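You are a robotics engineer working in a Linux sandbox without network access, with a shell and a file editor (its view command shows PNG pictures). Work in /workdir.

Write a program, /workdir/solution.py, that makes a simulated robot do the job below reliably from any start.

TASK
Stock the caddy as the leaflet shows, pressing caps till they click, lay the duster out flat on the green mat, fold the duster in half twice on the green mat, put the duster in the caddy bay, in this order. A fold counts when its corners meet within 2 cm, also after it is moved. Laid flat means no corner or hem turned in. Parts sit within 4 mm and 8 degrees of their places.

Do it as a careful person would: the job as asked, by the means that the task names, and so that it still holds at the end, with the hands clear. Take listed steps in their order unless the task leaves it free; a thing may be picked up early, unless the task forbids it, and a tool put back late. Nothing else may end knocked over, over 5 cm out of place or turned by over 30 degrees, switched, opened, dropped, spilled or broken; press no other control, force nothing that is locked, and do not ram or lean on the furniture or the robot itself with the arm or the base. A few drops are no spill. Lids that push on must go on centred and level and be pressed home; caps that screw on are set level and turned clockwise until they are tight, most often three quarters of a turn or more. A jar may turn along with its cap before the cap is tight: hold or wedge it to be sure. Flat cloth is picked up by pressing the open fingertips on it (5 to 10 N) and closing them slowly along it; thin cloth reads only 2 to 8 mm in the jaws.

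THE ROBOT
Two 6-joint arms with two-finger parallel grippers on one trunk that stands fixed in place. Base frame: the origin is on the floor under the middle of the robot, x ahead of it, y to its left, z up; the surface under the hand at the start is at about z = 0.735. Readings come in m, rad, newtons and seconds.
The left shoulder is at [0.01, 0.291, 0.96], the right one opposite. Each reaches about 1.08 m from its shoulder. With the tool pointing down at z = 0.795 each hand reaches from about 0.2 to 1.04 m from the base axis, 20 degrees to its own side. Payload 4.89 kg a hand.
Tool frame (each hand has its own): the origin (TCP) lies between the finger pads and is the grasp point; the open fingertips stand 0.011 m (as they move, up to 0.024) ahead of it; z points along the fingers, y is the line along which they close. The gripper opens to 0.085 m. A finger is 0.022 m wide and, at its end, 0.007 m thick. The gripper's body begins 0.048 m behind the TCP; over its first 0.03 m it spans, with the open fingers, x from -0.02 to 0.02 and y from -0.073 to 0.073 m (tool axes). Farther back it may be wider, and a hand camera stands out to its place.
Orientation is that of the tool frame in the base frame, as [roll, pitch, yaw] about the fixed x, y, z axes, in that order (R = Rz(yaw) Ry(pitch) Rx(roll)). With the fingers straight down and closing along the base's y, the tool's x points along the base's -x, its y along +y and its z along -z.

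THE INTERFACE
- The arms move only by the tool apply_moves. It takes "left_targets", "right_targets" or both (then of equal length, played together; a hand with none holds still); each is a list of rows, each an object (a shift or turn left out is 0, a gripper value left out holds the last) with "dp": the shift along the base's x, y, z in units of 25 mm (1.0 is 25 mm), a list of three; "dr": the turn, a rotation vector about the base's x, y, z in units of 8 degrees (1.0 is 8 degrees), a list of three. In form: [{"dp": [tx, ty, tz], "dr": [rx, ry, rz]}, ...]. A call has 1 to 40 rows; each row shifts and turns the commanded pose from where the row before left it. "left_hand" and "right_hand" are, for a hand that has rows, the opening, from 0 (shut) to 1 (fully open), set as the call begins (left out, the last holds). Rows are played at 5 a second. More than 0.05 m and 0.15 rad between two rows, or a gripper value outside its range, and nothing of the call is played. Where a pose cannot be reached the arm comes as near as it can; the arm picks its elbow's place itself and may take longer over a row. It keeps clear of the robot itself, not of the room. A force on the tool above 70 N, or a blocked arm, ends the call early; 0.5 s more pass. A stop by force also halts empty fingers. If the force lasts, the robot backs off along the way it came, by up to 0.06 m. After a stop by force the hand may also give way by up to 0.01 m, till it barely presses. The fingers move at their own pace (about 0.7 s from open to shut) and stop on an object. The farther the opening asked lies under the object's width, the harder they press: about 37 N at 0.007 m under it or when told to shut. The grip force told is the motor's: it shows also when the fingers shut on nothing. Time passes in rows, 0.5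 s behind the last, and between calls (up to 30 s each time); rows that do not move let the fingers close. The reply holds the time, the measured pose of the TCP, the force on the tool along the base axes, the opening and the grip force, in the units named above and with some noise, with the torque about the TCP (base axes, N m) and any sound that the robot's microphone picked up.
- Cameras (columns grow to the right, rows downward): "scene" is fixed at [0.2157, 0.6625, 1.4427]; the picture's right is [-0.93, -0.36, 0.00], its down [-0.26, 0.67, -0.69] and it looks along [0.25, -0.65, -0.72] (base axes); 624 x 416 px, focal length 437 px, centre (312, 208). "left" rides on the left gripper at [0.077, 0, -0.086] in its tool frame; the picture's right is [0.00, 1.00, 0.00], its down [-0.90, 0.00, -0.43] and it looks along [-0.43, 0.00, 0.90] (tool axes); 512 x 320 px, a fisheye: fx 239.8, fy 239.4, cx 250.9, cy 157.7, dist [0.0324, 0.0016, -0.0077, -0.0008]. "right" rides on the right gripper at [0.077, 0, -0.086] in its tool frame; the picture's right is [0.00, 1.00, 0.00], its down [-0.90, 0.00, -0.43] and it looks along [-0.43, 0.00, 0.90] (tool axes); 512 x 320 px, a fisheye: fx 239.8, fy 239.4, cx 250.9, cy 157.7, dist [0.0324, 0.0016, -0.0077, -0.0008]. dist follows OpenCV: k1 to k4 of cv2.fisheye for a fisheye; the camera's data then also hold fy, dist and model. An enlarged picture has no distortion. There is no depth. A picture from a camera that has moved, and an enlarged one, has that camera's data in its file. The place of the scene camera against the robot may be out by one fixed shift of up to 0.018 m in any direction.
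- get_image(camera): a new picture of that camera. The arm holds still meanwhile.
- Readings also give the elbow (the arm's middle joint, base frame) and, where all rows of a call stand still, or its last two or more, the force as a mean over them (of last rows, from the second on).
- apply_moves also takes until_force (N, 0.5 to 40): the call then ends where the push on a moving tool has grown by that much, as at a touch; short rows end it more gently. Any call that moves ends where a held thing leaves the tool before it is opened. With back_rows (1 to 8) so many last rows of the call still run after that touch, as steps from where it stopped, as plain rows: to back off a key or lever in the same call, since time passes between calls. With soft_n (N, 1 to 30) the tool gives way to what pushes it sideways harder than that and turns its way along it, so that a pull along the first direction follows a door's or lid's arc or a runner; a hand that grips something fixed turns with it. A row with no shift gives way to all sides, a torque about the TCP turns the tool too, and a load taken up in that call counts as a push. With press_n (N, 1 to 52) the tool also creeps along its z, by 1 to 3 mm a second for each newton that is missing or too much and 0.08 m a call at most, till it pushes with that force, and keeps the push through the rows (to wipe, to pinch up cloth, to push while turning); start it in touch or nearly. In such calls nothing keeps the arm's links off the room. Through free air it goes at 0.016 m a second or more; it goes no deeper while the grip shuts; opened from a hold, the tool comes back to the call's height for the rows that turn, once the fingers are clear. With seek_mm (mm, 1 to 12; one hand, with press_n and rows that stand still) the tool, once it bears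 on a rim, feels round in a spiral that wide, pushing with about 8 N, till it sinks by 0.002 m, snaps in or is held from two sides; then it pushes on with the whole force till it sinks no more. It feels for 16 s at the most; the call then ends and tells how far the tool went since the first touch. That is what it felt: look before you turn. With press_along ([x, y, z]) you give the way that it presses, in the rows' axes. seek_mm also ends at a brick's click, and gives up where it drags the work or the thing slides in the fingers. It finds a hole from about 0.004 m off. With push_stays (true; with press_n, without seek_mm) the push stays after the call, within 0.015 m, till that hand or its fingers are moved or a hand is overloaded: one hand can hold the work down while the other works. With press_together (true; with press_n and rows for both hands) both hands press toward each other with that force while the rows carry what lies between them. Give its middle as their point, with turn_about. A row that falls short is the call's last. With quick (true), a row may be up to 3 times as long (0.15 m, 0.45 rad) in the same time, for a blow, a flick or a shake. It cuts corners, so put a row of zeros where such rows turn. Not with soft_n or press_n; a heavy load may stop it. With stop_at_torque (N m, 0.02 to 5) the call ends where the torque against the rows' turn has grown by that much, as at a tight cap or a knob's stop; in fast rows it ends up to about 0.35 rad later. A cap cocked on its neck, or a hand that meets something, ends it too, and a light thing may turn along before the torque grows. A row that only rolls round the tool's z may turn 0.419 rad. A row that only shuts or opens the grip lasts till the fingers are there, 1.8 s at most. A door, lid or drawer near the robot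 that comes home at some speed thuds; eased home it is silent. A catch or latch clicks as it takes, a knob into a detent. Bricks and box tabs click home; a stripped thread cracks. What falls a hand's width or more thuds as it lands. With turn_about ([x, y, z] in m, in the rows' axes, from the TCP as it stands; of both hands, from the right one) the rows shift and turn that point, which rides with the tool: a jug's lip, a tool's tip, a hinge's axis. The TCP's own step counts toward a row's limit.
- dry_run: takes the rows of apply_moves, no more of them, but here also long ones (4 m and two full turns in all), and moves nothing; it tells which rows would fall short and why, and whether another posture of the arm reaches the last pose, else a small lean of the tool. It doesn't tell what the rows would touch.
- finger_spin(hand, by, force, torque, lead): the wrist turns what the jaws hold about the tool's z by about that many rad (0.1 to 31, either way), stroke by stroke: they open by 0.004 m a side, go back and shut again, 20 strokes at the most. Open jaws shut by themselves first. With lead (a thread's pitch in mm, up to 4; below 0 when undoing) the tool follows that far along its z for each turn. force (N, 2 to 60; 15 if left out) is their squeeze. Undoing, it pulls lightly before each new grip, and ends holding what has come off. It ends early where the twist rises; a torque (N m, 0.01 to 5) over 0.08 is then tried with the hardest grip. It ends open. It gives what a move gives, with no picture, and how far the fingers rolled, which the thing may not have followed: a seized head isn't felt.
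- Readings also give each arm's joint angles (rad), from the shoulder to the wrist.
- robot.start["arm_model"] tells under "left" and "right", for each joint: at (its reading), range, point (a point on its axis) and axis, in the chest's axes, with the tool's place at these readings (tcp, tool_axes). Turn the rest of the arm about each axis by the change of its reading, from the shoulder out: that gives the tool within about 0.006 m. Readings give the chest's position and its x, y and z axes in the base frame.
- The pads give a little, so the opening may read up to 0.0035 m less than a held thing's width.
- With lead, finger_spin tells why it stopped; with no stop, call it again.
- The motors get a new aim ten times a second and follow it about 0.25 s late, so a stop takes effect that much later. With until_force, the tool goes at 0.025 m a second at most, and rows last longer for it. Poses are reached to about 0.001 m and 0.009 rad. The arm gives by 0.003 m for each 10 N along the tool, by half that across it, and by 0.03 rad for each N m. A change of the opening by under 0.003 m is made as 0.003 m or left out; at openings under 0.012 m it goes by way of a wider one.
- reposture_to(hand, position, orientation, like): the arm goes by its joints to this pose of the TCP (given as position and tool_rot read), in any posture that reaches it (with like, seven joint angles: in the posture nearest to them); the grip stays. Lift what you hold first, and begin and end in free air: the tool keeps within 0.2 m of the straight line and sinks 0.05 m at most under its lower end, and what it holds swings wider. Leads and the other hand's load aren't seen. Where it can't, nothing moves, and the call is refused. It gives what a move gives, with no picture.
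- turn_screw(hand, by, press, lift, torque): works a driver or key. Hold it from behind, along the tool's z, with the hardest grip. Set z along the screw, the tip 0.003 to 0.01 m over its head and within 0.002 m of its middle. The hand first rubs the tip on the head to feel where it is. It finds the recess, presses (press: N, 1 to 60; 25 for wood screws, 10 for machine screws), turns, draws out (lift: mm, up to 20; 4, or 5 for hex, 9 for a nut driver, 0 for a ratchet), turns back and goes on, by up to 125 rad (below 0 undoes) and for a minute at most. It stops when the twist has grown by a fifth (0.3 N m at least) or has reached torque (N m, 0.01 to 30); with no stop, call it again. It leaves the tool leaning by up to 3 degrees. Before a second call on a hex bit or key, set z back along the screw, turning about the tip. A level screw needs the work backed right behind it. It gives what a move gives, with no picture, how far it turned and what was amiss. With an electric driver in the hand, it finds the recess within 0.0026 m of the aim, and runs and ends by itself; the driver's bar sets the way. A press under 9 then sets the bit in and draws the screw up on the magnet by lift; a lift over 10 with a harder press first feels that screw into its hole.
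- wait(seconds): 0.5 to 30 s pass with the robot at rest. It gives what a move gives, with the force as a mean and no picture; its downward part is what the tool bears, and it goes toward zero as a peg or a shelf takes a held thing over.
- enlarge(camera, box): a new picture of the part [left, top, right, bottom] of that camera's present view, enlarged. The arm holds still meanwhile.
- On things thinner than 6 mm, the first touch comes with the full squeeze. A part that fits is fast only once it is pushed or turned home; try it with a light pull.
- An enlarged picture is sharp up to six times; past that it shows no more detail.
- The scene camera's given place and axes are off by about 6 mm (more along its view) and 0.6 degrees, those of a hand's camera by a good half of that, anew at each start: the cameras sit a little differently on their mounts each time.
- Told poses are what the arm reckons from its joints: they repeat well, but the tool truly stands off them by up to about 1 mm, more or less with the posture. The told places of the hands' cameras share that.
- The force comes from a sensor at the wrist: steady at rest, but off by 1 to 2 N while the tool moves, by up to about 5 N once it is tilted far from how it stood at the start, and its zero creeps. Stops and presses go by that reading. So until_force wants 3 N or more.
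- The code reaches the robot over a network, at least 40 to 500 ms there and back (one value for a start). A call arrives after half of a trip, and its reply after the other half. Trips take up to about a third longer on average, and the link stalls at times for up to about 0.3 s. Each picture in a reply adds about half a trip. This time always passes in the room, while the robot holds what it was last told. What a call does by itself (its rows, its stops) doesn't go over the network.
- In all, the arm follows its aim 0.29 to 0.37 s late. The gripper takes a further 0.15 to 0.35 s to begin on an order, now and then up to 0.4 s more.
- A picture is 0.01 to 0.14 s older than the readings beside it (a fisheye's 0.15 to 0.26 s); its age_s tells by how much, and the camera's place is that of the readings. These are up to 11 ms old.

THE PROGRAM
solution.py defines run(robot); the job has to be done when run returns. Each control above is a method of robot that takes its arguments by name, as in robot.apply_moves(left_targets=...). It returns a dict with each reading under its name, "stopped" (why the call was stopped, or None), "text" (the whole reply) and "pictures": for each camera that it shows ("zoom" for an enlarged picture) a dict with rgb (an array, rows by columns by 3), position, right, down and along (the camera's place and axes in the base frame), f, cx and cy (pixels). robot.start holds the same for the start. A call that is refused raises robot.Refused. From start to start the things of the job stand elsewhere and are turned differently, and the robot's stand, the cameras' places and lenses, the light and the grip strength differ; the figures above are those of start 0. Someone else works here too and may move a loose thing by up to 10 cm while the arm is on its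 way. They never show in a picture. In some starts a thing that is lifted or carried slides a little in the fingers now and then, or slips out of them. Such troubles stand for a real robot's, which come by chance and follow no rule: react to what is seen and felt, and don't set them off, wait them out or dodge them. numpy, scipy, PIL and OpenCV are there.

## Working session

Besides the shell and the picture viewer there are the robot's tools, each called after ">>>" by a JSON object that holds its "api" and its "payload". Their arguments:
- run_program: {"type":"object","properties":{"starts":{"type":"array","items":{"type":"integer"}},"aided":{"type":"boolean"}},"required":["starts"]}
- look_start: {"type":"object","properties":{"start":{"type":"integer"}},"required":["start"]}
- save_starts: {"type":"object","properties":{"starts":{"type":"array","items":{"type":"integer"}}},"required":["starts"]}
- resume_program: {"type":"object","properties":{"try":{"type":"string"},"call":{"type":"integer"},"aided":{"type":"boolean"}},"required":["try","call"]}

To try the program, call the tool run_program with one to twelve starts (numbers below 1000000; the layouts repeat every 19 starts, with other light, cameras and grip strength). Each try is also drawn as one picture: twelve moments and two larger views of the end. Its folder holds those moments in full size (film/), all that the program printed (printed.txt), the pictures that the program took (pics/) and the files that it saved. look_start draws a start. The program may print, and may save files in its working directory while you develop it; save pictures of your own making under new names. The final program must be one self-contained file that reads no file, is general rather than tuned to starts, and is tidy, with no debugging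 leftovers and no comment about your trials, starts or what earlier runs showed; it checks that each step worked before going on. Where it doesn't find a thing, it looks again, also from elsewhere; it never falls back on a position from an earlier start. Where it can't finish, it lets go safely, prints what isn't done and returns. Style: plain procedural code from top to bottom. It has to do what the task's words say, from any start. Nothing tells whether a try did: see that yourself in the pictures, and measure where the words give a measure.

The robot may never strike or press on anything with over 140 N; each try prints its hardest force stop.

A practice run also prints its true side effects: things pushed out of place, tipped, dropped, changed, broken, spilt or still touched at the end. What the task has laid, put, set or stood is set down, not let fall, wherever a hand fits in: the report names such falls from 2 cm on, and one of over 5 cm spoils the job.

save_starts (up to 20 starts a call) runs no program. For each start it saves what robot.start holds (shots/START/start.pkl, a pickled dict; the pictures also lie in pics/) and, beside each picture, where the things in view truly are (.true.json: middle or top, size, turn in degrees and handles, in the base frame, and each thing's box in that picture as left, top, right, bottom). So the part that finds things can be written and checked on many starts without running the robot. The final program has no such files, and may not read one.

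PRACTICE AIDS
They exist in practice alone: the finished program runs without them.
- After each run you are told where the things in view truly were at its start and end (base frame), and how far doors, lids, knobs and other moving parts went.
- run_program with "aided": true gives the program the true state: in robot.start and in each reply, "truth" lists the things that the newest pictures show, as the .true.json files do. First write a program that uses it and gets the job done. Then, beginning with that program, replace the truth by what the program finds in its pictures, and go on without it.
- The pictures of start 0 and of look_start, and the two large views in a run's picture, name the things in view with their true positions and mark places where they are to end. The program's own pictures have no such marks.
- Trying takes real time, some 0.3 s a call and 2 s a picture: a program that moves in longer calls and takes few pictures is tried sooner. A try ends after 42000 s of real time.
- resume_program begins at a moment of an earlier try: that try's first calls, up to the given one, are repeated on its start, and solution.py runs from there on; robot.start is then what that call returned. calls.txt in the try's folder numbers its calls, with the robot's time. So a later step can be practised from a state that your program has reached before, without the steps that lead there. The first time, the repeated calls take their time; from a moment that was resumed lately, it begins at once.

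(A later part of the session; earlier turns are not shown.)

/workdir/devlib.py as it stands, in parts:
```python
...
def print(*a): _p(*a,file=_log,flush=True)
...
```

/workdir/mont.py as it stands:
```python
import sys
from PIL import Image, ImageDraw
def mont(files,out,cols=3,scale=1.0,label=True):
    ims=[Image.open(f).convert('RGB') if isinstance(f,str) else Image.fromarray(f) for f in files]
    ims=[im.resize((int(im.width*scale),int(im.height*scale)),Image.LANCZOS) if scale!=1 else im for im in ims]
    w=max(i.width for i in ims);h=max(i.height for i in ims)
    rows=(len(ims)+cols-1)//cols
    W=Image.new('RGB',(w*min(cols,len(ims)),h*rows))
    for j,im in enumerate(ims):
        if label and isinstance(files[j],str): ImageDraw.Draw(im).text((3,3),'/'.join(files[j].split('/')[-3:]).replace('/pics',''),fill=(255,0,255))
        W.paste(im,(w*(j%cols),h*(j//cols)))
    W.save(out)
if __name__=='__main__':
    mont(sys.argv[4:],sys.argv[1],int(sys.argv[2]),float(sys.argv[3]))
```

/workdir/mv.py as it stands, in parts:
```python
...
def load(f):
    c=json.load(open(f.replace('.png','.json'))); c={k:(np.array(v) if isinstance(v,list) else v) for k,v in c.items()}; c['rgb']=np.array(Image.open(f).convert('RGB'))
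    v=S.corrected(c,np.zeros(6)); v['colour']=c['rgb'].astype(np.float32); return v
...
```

```bash
cd /workdir && sed -n 1,330p src/p2_parts.py
```

```text
# ---------------------------------------------------------------- shapes of the rigid things

def turned(*pieces):
    """A round thing as convex pieces, each given by its paint and its (height, radius) steps in mm."""
    circle = np.array([heading(k * np.pi / 12) for k in range(24)])
    return [(name, np.vstack([r * circle + z * UP for z, r in steps]) / 1000) for name, *steps in pieces]


def block(xs, ys, zs):
    return np.array([[x, y, z] for x in xs for y in ys for z in zs]) / 1000


# lead: how far it slides into its place. grip and waist: where to hold it standing and lying.
PARTS = {
    "bottle": dict(socket=0, lead=0.014, grip=0.058, waist=0.040, width=0.034, shape=turned(
        (None, (0, 17), (22, 17)), ("teal", (22, 17), (60, 17)), (None, (60, 17), (68, 17), (72.5, 13)),
        ("black", (72.5, 6.5), (82, 6.3), (88, 5)))),
    "bottle cap": dict(socket=0, lead=0.016, onto="bottle", seat=0.0725, grip=0.028, waist=0.0125, width=0.027, shape=turned(
        ("teal", (0, 13.3), (21.5, 13.3), (25, 11.5)))),
    "tube": dict(socket=1, lead=0.014, grip=0.055, waist=0.033, width=0.028, shape=turned(
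        (None, (0, 14), (23, 14)), ("red", (23, 14), (50, 14)), (None, (50, 14), (57, 14)),
        (None, (57, 11.5), (64, 11.5), (70, 9)))),
    "tube cap": dict(socket=1, lead=0.013, onto="tube", seat=0.057, grip=0.027, waist=0.010, width=0.031, shape=turned(
        ("red", (0, 15.4), (18.5, 15.4), (20, 14.5)))),
    "brush": dict(socket=2, lead=0.014, grip=0.071, waist=0.024, width=0.021, shape=turned(
        ("brown", (0, 11), (39, 11)), ("brown", (39, 11), (42, 14), (45, 14)), (None, (45, 10.3), (56.5, 10.3)),
        ("black", (56.5, 10.2), (70, 10.2), (79, 9.3)))),
    "brush cap": dict(socket=2, lead=0.035, onto="brush", seat=0.045, grip=0.036, waist=0.020, width=0.028, shape=turned(
        ("green", (0, 14), (37.5, 14), (40, 12.5)))),
    "blower": dict(socket=3, lead=0.014, grip=0.061, waist=0.046, width=0.042, shape=turned(
        ("orange", (0, 13.3), (18, 13.3)),
        ("orange", (18, 13.3), (27, 18.5), (37, 21), (46, 21.5), (56, 19.8), (66, 15), (72.5, 4.5)),
        ("black", (72.5, 4.3), (104, 2)))),
}

# The caddy's own axes start under the middle of the bay, with x toward the sockets.
SOCKETS = np.array([[125.7, 74.0, 6.0], [125.7, 26.0, 6.0], [125.7, -18.2, 6.0], [125.7, -68.3, 6.0]]) / 1000
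CADDY = [("blue", block((-101, 101), (-101, 101), (0, 24.8))), ("blue", block((101, 150), (-101, 101), (0, 5))),
         *[("blue", turned((None, (0, radius), (14, radius)))[0][1] + socket)
           for socket, radius in zip(SOCKETS, (21, 18, 15, 17.5))]]

# Ways in which a fit may shift and turn a thing.
SHIFT_X, SHIFT_Y, SHIFT_Z, TURN_X, TURN_Y, TURN_Z = np.eye(6)


# ---------------------------------------------------------------- fitting shapes to pictures

def thing(shape, place, axes):
    return {"shape": shape, "place": np.array(place, float), "axes": axes}


def nudged(item, change):
    return thing(item["shape"], item["place"] + change[:3], Rotation.from_rotvec(change[3:]).as_matrix() @ item["axes"])


def point_of(item, own):
    return item["place"] + own @ item["axes"].T


def paints_of(item):
    return sorted({name for name, _ in item["shape"] if name})


def mask_of(view, name):
    """Where the picture shows that paint; the lettering on the labels is filled in."""
    if name not in view:
        view[name] = paint(view["colour"], name)
        if name in ("teal", "red"):
            across = 1 + 2 * round(0.0012 * len(view[name]) / view["size"])
            brush = cv2.getStructuringElement(cv2.MORPH_ELLIPSE, (across, across))
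            view[name] = cv2.morphologyEx(view[name].astype(np.uint8), cv2.MORPH_CLOSE, brush) > 0
    return view[name]


def beyond(view, item, name, pixels):
    """How far, in mm, each pixel lies outside what the thing would show of that paint."""
    eye = (view["origin"] - item["place"]) @ item["axes"][:, 2]
    outside = np.full(len(pixels), 1e3)
    for own_name, points in sorted(item["shape"], key=lambda piece: -abs(piece[1][:, 2].mean() - eye)):
        sides = ConvexHull(project(view, point_of(item, points))).equations
        off = (pixels @ sides[:, :2].T + sides[:, 2]).max(1)
        outside = np.minimum(outside, off) if own_name == name else np.maximum(outside, -off)
    depth = (point_of(item, item["shape"][-1][1].mean(0) / 2) - view["origin"]) @ view["axes"][:, 2]
    return outside * 1000 * depth / view["f"]


def borders(view, item, within):
    """For each of the thing's paints, the pixels on that paint's border close to where it is expected."""
    found = []
    for name in paints_of(item):
        mask = mask_of(view, name)
        border = ndimage.binary_dilation(mask) & ~ndimage.binary_erosion(mask, border_value=1)
        pixels = np.argwhere(border)[:, ::-1].astype(float)
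        pixels = pixels[np.abs(beyond(view, item, name, pixels)) < within]
        found.append((name, pixels[::1 + len(pixels) // 300]))
    return found


def fit(views, item, freedoms, reach=8.0):
    """Move the thing, in the ways that it is free to, until its outlines lie on those in the pictures."""
    ways = np.array(freedoms) * [1e-3, 1e-3, 1e-3, 0.02, 0.02, 0.02]
    for within in (reach, reach / 2.5, reach / 6):
        seen = [(view, *border) for view in views for border in borders(view, item, within)]

        def misses(amounts):
            moved = nudged(item, amounts @ ways)
            return np.concatenate([0.05 * amounts, *(beyond(view, moved, name, pixels) for view, name, pixels in seen)])

        best = least_squares(misses, np.zeros(len(ways)), loss="cauchy", f_scale=within / 4, max_nfev=12)
        item = nudged(item, best.x @ ways)
    return item


def pixels_round(view, item):
    corners = project(view, point_of(item, np.vstack([points for _, points in item["shape"]])))
    low, high = corners.min(0), corners.max(0)
    return np.stack(np.meshgrid(*np.linspace(1.2 * low - 0.2 * high, 1.2 * high - 0.2 * low, 48).T), -1).reshape(-1, 2)


def likeness(views, item):
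    """From 0 to 1, how well the pictures show the thing at that place."""
    common = either = 0
    for view in views:
        pixels = pixels_round(view, item)
        for name in paints_of(item):
            painted = sample(mask_of(view, name).astype(np.uint8), pixels[None])[0] > 0
            off = beyond(view, item, name, pixels)
            common += (painted & (off < 0)).sum()
            either += ((off < 0) | (painted & (off < 5))).sum()
    return common / max(either, 1)


def floor_at(point):
    """The height of the table, or of the bay's floor if the point is over it."""
    caddy = bot["caddy"]
    own = (point - caddy["place"]) @ caddy["axes"]
    return caddy["place"][2] + 0.006 if np.abs(own[:2]).max() < 0.096 else TABLE


def lying_axes(way):
    return np.array([-UP, heading(way + np.pi / 2), heading(way)]).T


def lies(item):
    return abs(item["axes"][2, 2]) < 0.7


def middle_of(item):
    return point_of(item, item["shape"][-1][1][:, 2].max() / 2 * UP)


def refit(views, item, reach=8.0):
    """The part fitted anew where it rests, with its likeness."""
    item = fit(views, item, [SHIFT_X, SHIFT_Y, TURN_Z] if lies(item) else [SHIFT_X, SHIFT_Y], reach)
    return dict(item, likeness=likeness(views, item))


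def centred_on(view, item, name, pixel):
    """The thing slid along the table until what it shows of that paint is centred on the pixel."""
    pixels = pixels_round(view, item)
    shown = pixels[beyond(view, item, name, pixels) < 0.5]
    if len(shown) == 0:
        return item
    z = middle_of(item)[2]
    return dict(item, place=item["place"] + on_level(view, pixel, z) - on_level(view, shown.mean(0), z))


def sightings(views, name):
    """Every patch of the part's paint in the first view, taken as that part standing and as that part lying."""
    view, shape = views[0], PARTS[name]["shape"]
    main = next(paint_name for paint_name, _ in shape if paint_name)
    height, radius = shape[-1][1][:, 2].max(), max(points[:, 0].max() for _, points in shape)
    labels, count = ndimage.label(ndimage.binary_closing(mask_of(view, main), iterations=3))
    found = []
    for k in range(1, count + 1):
        pixels = np.argwhere(labels == k)[:, ::-1]
        spot = on_level(view, pixels.mean(0), TABLE + height / 2)
        if not 0.6e-4 < len(pixels) * (length(spot - view["origin"]) / view["f"]) ** 2 < 35e-4:
            continue
        foot = at_height(spot, floor_at(spot))
        guesses = [thing(shape, foot + radius * UP - height / 2 * heading(way), lying_axes(way))
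                   for way in np.arange(12) * np.pi / 6]
        upright, *fallen = [centred_on(view, item, main, pixels.mean(0)) for item in [thing(shape, foot, np.eye(3)), *guesses]]
        found += [refit(views, upright), refit(views, max(fallen, key=lambda item: likeness(views, item)))]
    return found


# ---------------------------------------------------------------- finding the caddy and the parts

def locate_caddy(hand):
    """Look for the caddy from high up; its lettering tells which end is the bay."""
    for x, y in ((0.48, -0.05), (0.50, -0.25), (0.50, 0.15), (0.65, -0.10)):
        spot = np.array([x, y, TABLE])
        colour, places = plan_view(look_from(hand, spot, 0.55, 0.0, 0.15, field=1.5), spot, 0.33, TABLE + 0.015, 0.003)
        blue = largest(ndimage.binary_opening(paint(colour, "blue"), iterations=2))
        if blue.sum() < 1000:
            continue
        spot = places[blue].mean(0)
        view = look_from(hand, spot, 0.48, easy_yaw(hand, spot), 0.1)
        colour, places = plan_view(view, spot, 0.22, TABLE + 0.02, 0.002)
        blue = largest(ndimage.binary_opening(paint(colour, "blue"), iterations=2))
        if blue.sum() < 5000:
            continue
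        centre, sides, angle = cv2.minAreaRect((places[blue][:, :2] * 1000).astype(np.float32))
        way = np.radians(angle) + (np.pi / 2 if sides[1] > sides[0] else 0.0)
        ends = [thing(CADDY, at_height(np.array(centre) / 1000, TABLE + 0.001) - 0.0245 * heading(w), spin(w))
                for w in (way, way + np.pi)]
        letters = np.array([[[u, v, 0.006] for u in np.arange(-0.01, 0.01, 0.001) for v in np.arange(-0.03, 0.03, 0.001)]])
        caddy = min(ends, key=lambda end: sample(mask_of(view, "blue").astype(np.uint8),
                                                 project(view, point_of(end, letters))).sum())
        caddy = fit([view], caddy, [SHIFT_X, SHIFT_Y, TURN_Z], 16.0)
        log("caddy", caddy["place"].round(4), likeness([view], caddy))
        if likeness([view], caddy) > 0.75:
            bot["caddy"] = caddy
            return view
    raise RuntimeError("the caddy is not to be seen")


def calibrate(hand):
    """From several looks at the caddy, find where it stands, the camera's colour cast and how the camera sits on the hand."""
    views = [locate_caddy(hand)]
    blue = np.median(views[0]["colour"][mask_of(views[0], "blue")], axis=0)
    bot["balance"][hand] = bot["balance"][hand] * (np.array([0.737, 1.0, 1.328]) * blue[1] / blue).astype(np.float32)
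    caddy = bot["caddy"]
    for swing, aside in ((-1.4, 0.06), (-0.4, -0.07), (0.4, 0.07), (1.4, -0.06)):
        yaw = easy_yaw(hand, caddy["place"]) + swing
        spot = point_of(caddy, np.array([0.025, 0.0, 0.0])) + aside * heading(yaw + np.pi / 2) - 0.03 * heading(yaw)
        views.append(look_from(hand, spot, 0.30, yaw, 0.25, field=1.5))
    spread = np.array([0.003] * 3 + [0.006] * 3 + [0.02, 0.02, 0.0, 0.008, 0.008, 0.2])
    change = np.zeros(12)
    for within in (14.0, 5.0, 2.0):
        seen = [borders(corrected(view, change[:6]), nudged(caddy, change[6:]), within)[0][1] for view in views]

        def misses(amounts):
            moved = nudged(caddy, (amounts * spread)[6:])
            return np.concatenate([0.3 * amounts, *(beyond(corrected(view, (amounts * spread)[:6]), moved, "blue", pixels)
                                                    for view, pixels in zip(views, seen))])

        best = least_squares(misses, change / np.maximum(spread, 1e-9), loss="cauchy", f_scale=within / 4, max_nfev=15)
        change = best.x * spread
    log("calibrated", hand, (change * 1000).round(1), np.median(np.abs(best.fun)).round(2))
    bot["mount"][hand], bot["caddy"] = change[:6], nudged(caddy, change[6:])


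def track_caddy():
    """Look at the caddy and fit it anew; None if the picture's blue does not keep to its outline."""
    view = look("right", point_of(bot["caddy"], np.array([0.025, 0.0, 0.0])), 0.35)
    caddy = fit([view], bot["caddy"], [SHIFT_X, SHIFT_Y, TURN_Z], 10.0)
    pixels = np.argwhere(largest(mask_of(view, "blue")))[::17, ::-1].astype(float)
    if len(pixels) < 200:
        return None
    off = beyond(view, caddy, "blue", pixels)
    log("track", ((caddy["place"] - bot["caddy"]["place"]) * 1000).round(1), (length(point_of(caddy, SOCKETS) - point_of(bot["caddy"], SOCKETS)).max() * 1000).round(1), (off > 2).mean().round(3), (np.abs(off) < 4).mean().round(3))
    return caddy if (off > 2).mean() < 0.015 and (np.abs(off) < 4).mean() > 0.01 else None


def caddy_stayed():
    """Look whether the caddy still stands where it did; if not, find it anew."""
    caddy = track_caddy()
    if caddy and length(point_of(caddy, SOCKETS) - point_of(bot["caddy"], SOCKETS)).max() < 0.007:
        return True
    calibrate("right")
    return False


def socket_point(name, height=0.0):
    return point_of(bot["caddy"], SOCKETS[PARTS[name]["socket"]] + height * UP)


def inspect(name, spot):
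    """Look at a spot from aslant and from above; the part if it is there, and the view from above."""
    yaw = easy_yaw("right", spot)
    views = [look_from("right", spot, 0.30, yaw, 0.5, field=0.5), look_from("right", spot, 0.33, yaw)]
    rivals = [other for other in PARTS if PARTS[other]["socket"] == PARTS[name]["socket"] and other not in bot["stocked"]]
    found = [(item["likeness"] - 0.02 * lies(item), other, item) for other in rivals for item in sightings(views, other)
             if length((middle_of(item) - spot)[:2]) < 0.035]
    log("inspect", name, [(other, lies(item), round(merit, 2)) for merit, other, item in found])
    if all(merit < 0.6 for merit, _, _ in found):
        propped = [(other, fit(views, item, np.eye(6))) for _, other, item in found]
        found += [(likeness(views, item) - 0.15, other, item) for other, item in propped]
        log("propped", [(other, item["axes"][2, 2].round(2), item["place"][2].round(3), round(merit, 2)) for merit, other, item in found[len(propped):]])
    merit, other, item = max(found, key=lambda entry: entry[0], default=(0.0, None, None))
    return (item, views[1]) if other == name and merit > 0.5 else None


def find(name, guess=None):
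    """Find a loose part: at the guess, then in the pictures at hand, then in new ones from all round."""
    found = guess is not None and inspect(name, guess)
    if found:
        return found
    lookouts = [(0.55, -0.30, 0.3), (0.38, -0.16, 1.2), (0.72, -0.16, 0.6), (0.72, -0.46, 0.0), (0.38, -0.46, -0.9),
                (0.55, -0.30, -1.2), (0.52, 0.05, 0.9), (0.35, -0.30, 2.0), (0.78, -0.30, 0.3), (0.55, -0.62, -0.5),
                (0.52, 0.25, 1.0), (0.55, -0.10, 2.0)]
    views, tried = list(bot["survey"]), []
    for lookout in [None, *lookouts]:
        if lookout:
            views = [look_from("right", np.array([*lookout[:2], 0.76]), 0.50, lookout[2], 0.55, field=0.85)]
            bot["survey"] = bot["survey"][-5:] + views
        seen = [(item["likeness"] * (0.55 if lies(item) and name != "brush cap" else 1.0), middle_of(item))
                for view in views for item in sightings([view], name)]
        for merit, spot in sorted(seen, key=lambda entry: -entry[0]):
            taken = tried + [socket_point(other, 0.04) for other in bot["stocked"]]
            if merit < 0.35 or any(length((spot - other)[:2]) < 0.025 for other in taken):
                continue
            tried.append(spot)
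            found = spot[0] > 0.15 and length(spot[:2] - [0.06, -0.42]) < 0.92 and inspect(name, spot)
            if found:
                return found
    raise RuntimeError(f"the {name} is not to be found")


def clutter(view, centre, item=None):
    """Blurred plans of what stands round the centre, leaving out the given part, and of the duster."""
    colour, places = plan_view(view, centre, 0.42, TABLE + 0.01, 0.003)
    _, saturation, brightness = tint(colour)
    level = np.log(brightness + 10)
    edges = ndimage.maximum_filter(level, 3) - ndimage.minimum_filter(level, 3) > 0.25
    mat = ndimage.binary_dilation(paint(colour, "mat"), iterations=2)
    seen = ndimage.binary_erosion(brightness > 0, iterations=3)
    busy = (edges | (saturation > 0.45) | paint(colour, "blue") | paint(colour, "black")) & ~mat & seen
    if item:
        whole = dict(item, shape=[("any", points) for _, points in item["shape"]])
        busy &= beyond(view, whole, "any", project(view, places).reshape(-1, 2)).reshape(busy.shape) > 7
    log_picture("clutter", colour * (1 - 0.6 * busy[..., None]))
    return ndimage.gaussian_filter(busy + 0.2 * ~seen, 2.5), ndimage.gaussian_filter(1.0 * paint(colour, "yellow"), 1.0), places[0, 0]


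# The gripper's knuckles, body and camera, in the tool's axes.
HAND = np.vstack([block((-20, 0, 20), range(-70, 71, 14), (-48, -70)), block(range(40, 101, 15), (-22, 0, 22), (-66, -95)),
                  block(range(-40, 41, 20), range(-40, 41, 20), range(-95, -230, -25))])
```

```bash
cd /workdir && cat sv.py; ls runs/066_start63/views | tail -14 | tr '\n' ' '; echo; ls runs/066_start75/views | tail -22 | tr '\n' ' '; grep -n "c23[0-9]\]\|c24[0-3]\]" runs/066_start63/log.txt | cut -c1-160; echo; grep -h "regrip\|stood 0\|\] end " runs/066*/log.txt runs/057*/log.txt | sed 's/^\[[0-9]* w[0-9]* c[0-9]*\] //' | cut -c1-14 | tr '\n' ';'; python3 sv.py 4 380 066_start63:243,274,279,287 066_start75:284,288,304,308
```

```text
import sys,pickle,cv2,numpy as np
from mont import mont
# sv.py cols size RUN:n,n,n RUN:n ...
cols,size=int(sys.argv[1]),int(sys.argv[2]); ims=[]
for a in sys.argv[3:]:
    run,ns=a.split(':')
    for n in ns.split(','):
        d=pickle.load(open(f'runs/{run}/views/{int(n):03d}.pkl','rb')); im=cv2.resize(cv2.imdecode(d['png'],1),(size,size),interpolation=cv2.INTER_AREA)
        cv2.putText(im,run.split('start')[-1]+':'+n,(4,14),0,0.45,(255,0,255),1); ims.append(im)
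mont(ims,'v/b.png',cols)
229.pkl 234.pkl 238.pkl 243.pkl 247.pkl 251.pkl 254.pkl 270.pkl 274.pkl 279.pkl 283.pkl 287.pkl 291.pkl 294.pkl 
266.pkl 270.pkl 274.pkl 277.pkl 284.pkl 288.pkl 292.pkl 296.pkl 300.pkl 304.pkl 308.pkl 312.pkl 316.pkl 320.pkl 324.pkl 328.pkl 332.pkl 336.pkl 340.pkl 344.pkl 348.pkl 352.pkl 83:[268 w508 c230]  T placed brush [ 0.3  0.1 39.2] 1
84:[276 w521 c238] inspect brush cap [('brush cap', np.False_, np.float64(0.76)), ('brush cap', np.True_, np.float64(0.92))]
85:[279 w526 c243] end 0.95 0.78

end 0.87 0.15;end 0.88 0.16;regrip 0.0271;stood 0.7668 [; T stood 0.4 0; T stood 0.42 ;end 0.94 0.18;regrip 0.0277;stood 0.7628 [; T stood 0.39 ;end 0.95 0.27;regrip 0.0273;stood 0.7663 [; T stood 0.4 0;end 0.94 0.24;regrip 0.0267;stood 0.7662 [; T stood 0.4 0;end 0.91 0.2;regrip 0.0275;stood 0.7645 [; T stood 0.4 0;end 0.52 0.03;end 0.95 0.57;regrip 0.0271;stood 0.7644 [;regrip 0.0324;stood 0.783 [ ;end 0.94 0.57;regrip 0.0273;stood 0.7649 [; T stood 0.4 0;end 0.95 0.78;regrip 0.0255;stood 0.7933 [;end 0.88 0.53;end 0.84 0.16;regrip 0.0275;stood 0.7652 [; T stood 0.41 ;end 0.94 0.3;regrip 0.0273;stood 0.7653 [; T stood 0.4 0;end 0.94 0.27;regrip 0.0268;stood 0.7692 [; T stood 0.41 ;end 0.95 0.25;regrip 0.0275;stood 0.7691 [;end 0.83 0.2;regrip 0.0267;stood 0.766 [-;end 0.94 0.24;regrip 0.0271;stood 0.767 [-;end 0.94 0.75;regrip 0.0272;stood 0.7684 [;end 0.95 0.27;regrip 0.0273;stood 0.765 [-;end 0.94 0.29;regrip 0.0274;stood 0.7651 [;end 0.93 0.75;regrip 0.0272;stood 0.7642 [;regrip 0.0327;stood 0.7936 [;end 0.93 0.15;regrip 0.0272;stood 0.7675 [;end 0.94 0.19;regrip 0.0273;stood 0.766 [-;end 0.95 0.79;regrip 0.0271;stood 0.7656 [;end 0.93 0.25;regrip 0.0273;stood 0.7654 [;end 0.71 1.05;end 0.67 1.03;end 0.71 0.99;end 0.72 0.98;end 0.65 1.85;
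```

View /workdir/v/b.png

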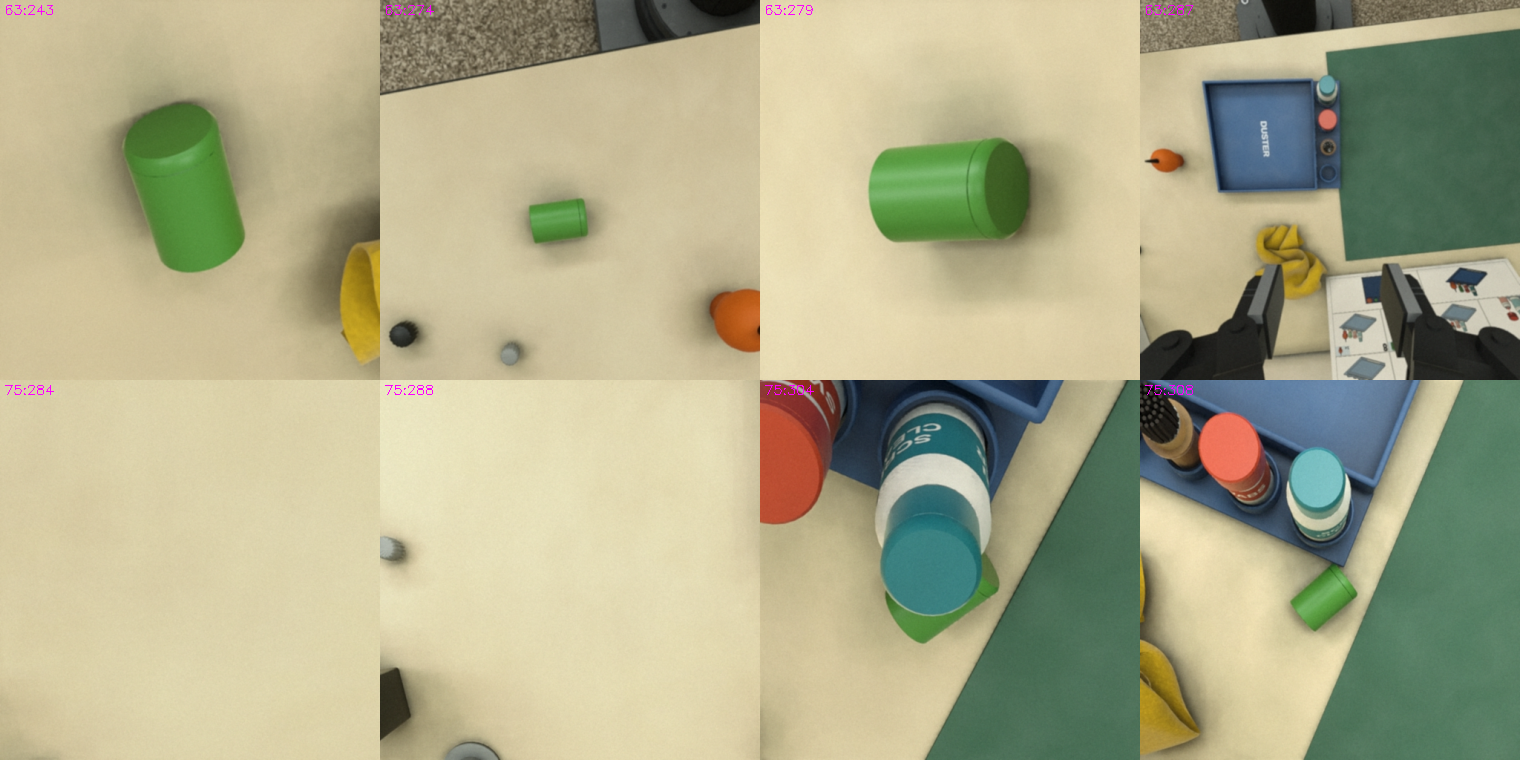

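```bash
cd /workdir && ls runs/066_start63 runs/066_start63/film | tr '\n' ' '; python3 - <<'E'
import cv2,glob
f=sorted(glob.glob('runs/066_start63/film/*'))
im=cv2.imread('runs/066_start63/film.png'); print(im.shape)
h=im.shape[0]
cv2.imwrite('v/b.png',im[int(h*0.55):])
E
```

```text
runs/066_start63: calls.txt clutter_066.png clutter_097.png clutter_141.png clutter_172.png clutter_207.png clutter_238.png clutter_247.png clutter_274.png clutter_283.png clutter_287.png film film.png log.txt mat_029.png pics printed.txt solution.py views  runs/066_start63/film: 00_0s.png 01_28s.png 02_45s.png 03_68s.png 04_85s.png 05_109s.png 06_130s.png 07_168s.png 08_199s.png 09_251s.png 10_301s.png 11_366s.png (1000, 1280, 3)
```

View /workdir/v/b.png

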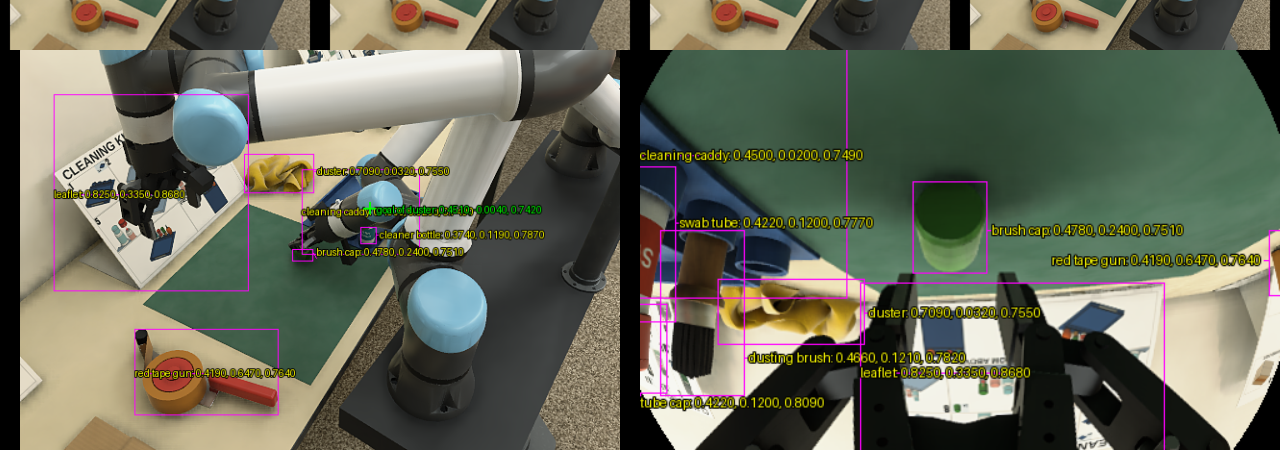

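```bash
cd /workdir && grep -H "leant on\|was blocked" runs/*/log.txt | cut -c6-170 | awk -F: '{k=$1; c[k]++; if (c[k]<=2) print}' | head -20; python3 - <<'E'
import pickle,numpy as np,glob
d=pickle.load(open('runs/066_start63/views/287.pkl','rb')); print({k:np.round(v,3).tolist() for k,v in d['now'].items() if k.startswith('right') and k[6:] in('position','elbow','joint angles','tool_rot')})
s=pickle.load(open(glob.glob('shots/0/start.pkl')[0],'rb'))
for j in s['arm_model']['right']['joints'] if 'joints' in s['arm_model']['right'] else s['arm_model']['right'].items(): print(j)
E
python3 - <<'E'
import cv2,glob,numpy as np
a=cv2.imread('/workdir/runs/066_start63/film/11_366s.png'); b=cv2.imread('/workdir/runs/066_start63/film/00_0s.png')
cv2.imwrite('/workdir/v/b.png',np.hstack([a,b]))
E
```

```text
009_start19/log.txt:STOPPED stopped in row 24 (left hand): the arm was blocked; the commanded pose is now the measured
009_start19/log.txt:  TXT the left forearm leant on something, up to 33 N
057_start27/log.txt:[1191 w3593 c729] TXT the left forearm leant on something, up to 67 N
057_start27/log.txt:[1193 w3607 c730] TXT the left forearm leant on something, up to 68 N
066_start63/log.txt:[362 w679 c301] STOP stopped in row 8 (right hand): the arm was blocked (forearm on something outside); the commanded pose is now the measured on
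066_start63/log.txt:[362 w679 c301] TXT the right forearm leant on something, up to 73 N
{'right_position': [0.543, 0.12, 1.218], 'right_tool_rot': [-3.141, -0.15, -3.136], 'right_joint angles': [0.625, 0.867, 0.0, 0.061, 0.806, 1.485, 0.614], 'right_elbow': [0.319, -0.225, 1.235]}
('at', [-0.514, -0.00227, 0.0, 1.85563, 1.85354, 1.5708, -0.51435])
('range', [[-2.96706, 2.96706], [-1.65806, 1.95477], [0.0, 0.0], [0.03491, 2.86234], [-1.15192, 4.76475], [-2.96706, 2.96706], [-3.05433, 3.05433]])
('point', [[0.06, -0.42, 0.0], [0.1278, -0.2998, 0.0], [0.1278, -0.2998, 0.0], [0.0626, -0.4134, 0.425], [0.3904, -0.5985, 0.3157], [0.4529, -0.4879, 0.3157], [0.54, -0.5371, 0.2157]])
('axis', [[0.0, 0.0, 1.0], [0.4916, 0.8708, 0.0], [0.0, 0.0, 0.0], [0.4916, 0.8708, 0.0], [-0.4916, -0.8708, 0.0], [-0.8708, 0.4916, -0.0001], [0.0001, 0.0, -1.0]])
('slides', [False, False, False, False, False, False, False])
('tcp', [0.54, -0.5371, 0.0736])
('tool_axes', [[-1.0, -0.0003, -0.0001], [-0.0003, 1.0, 0.0], [0.0001, 0.0, -1.0]])
```

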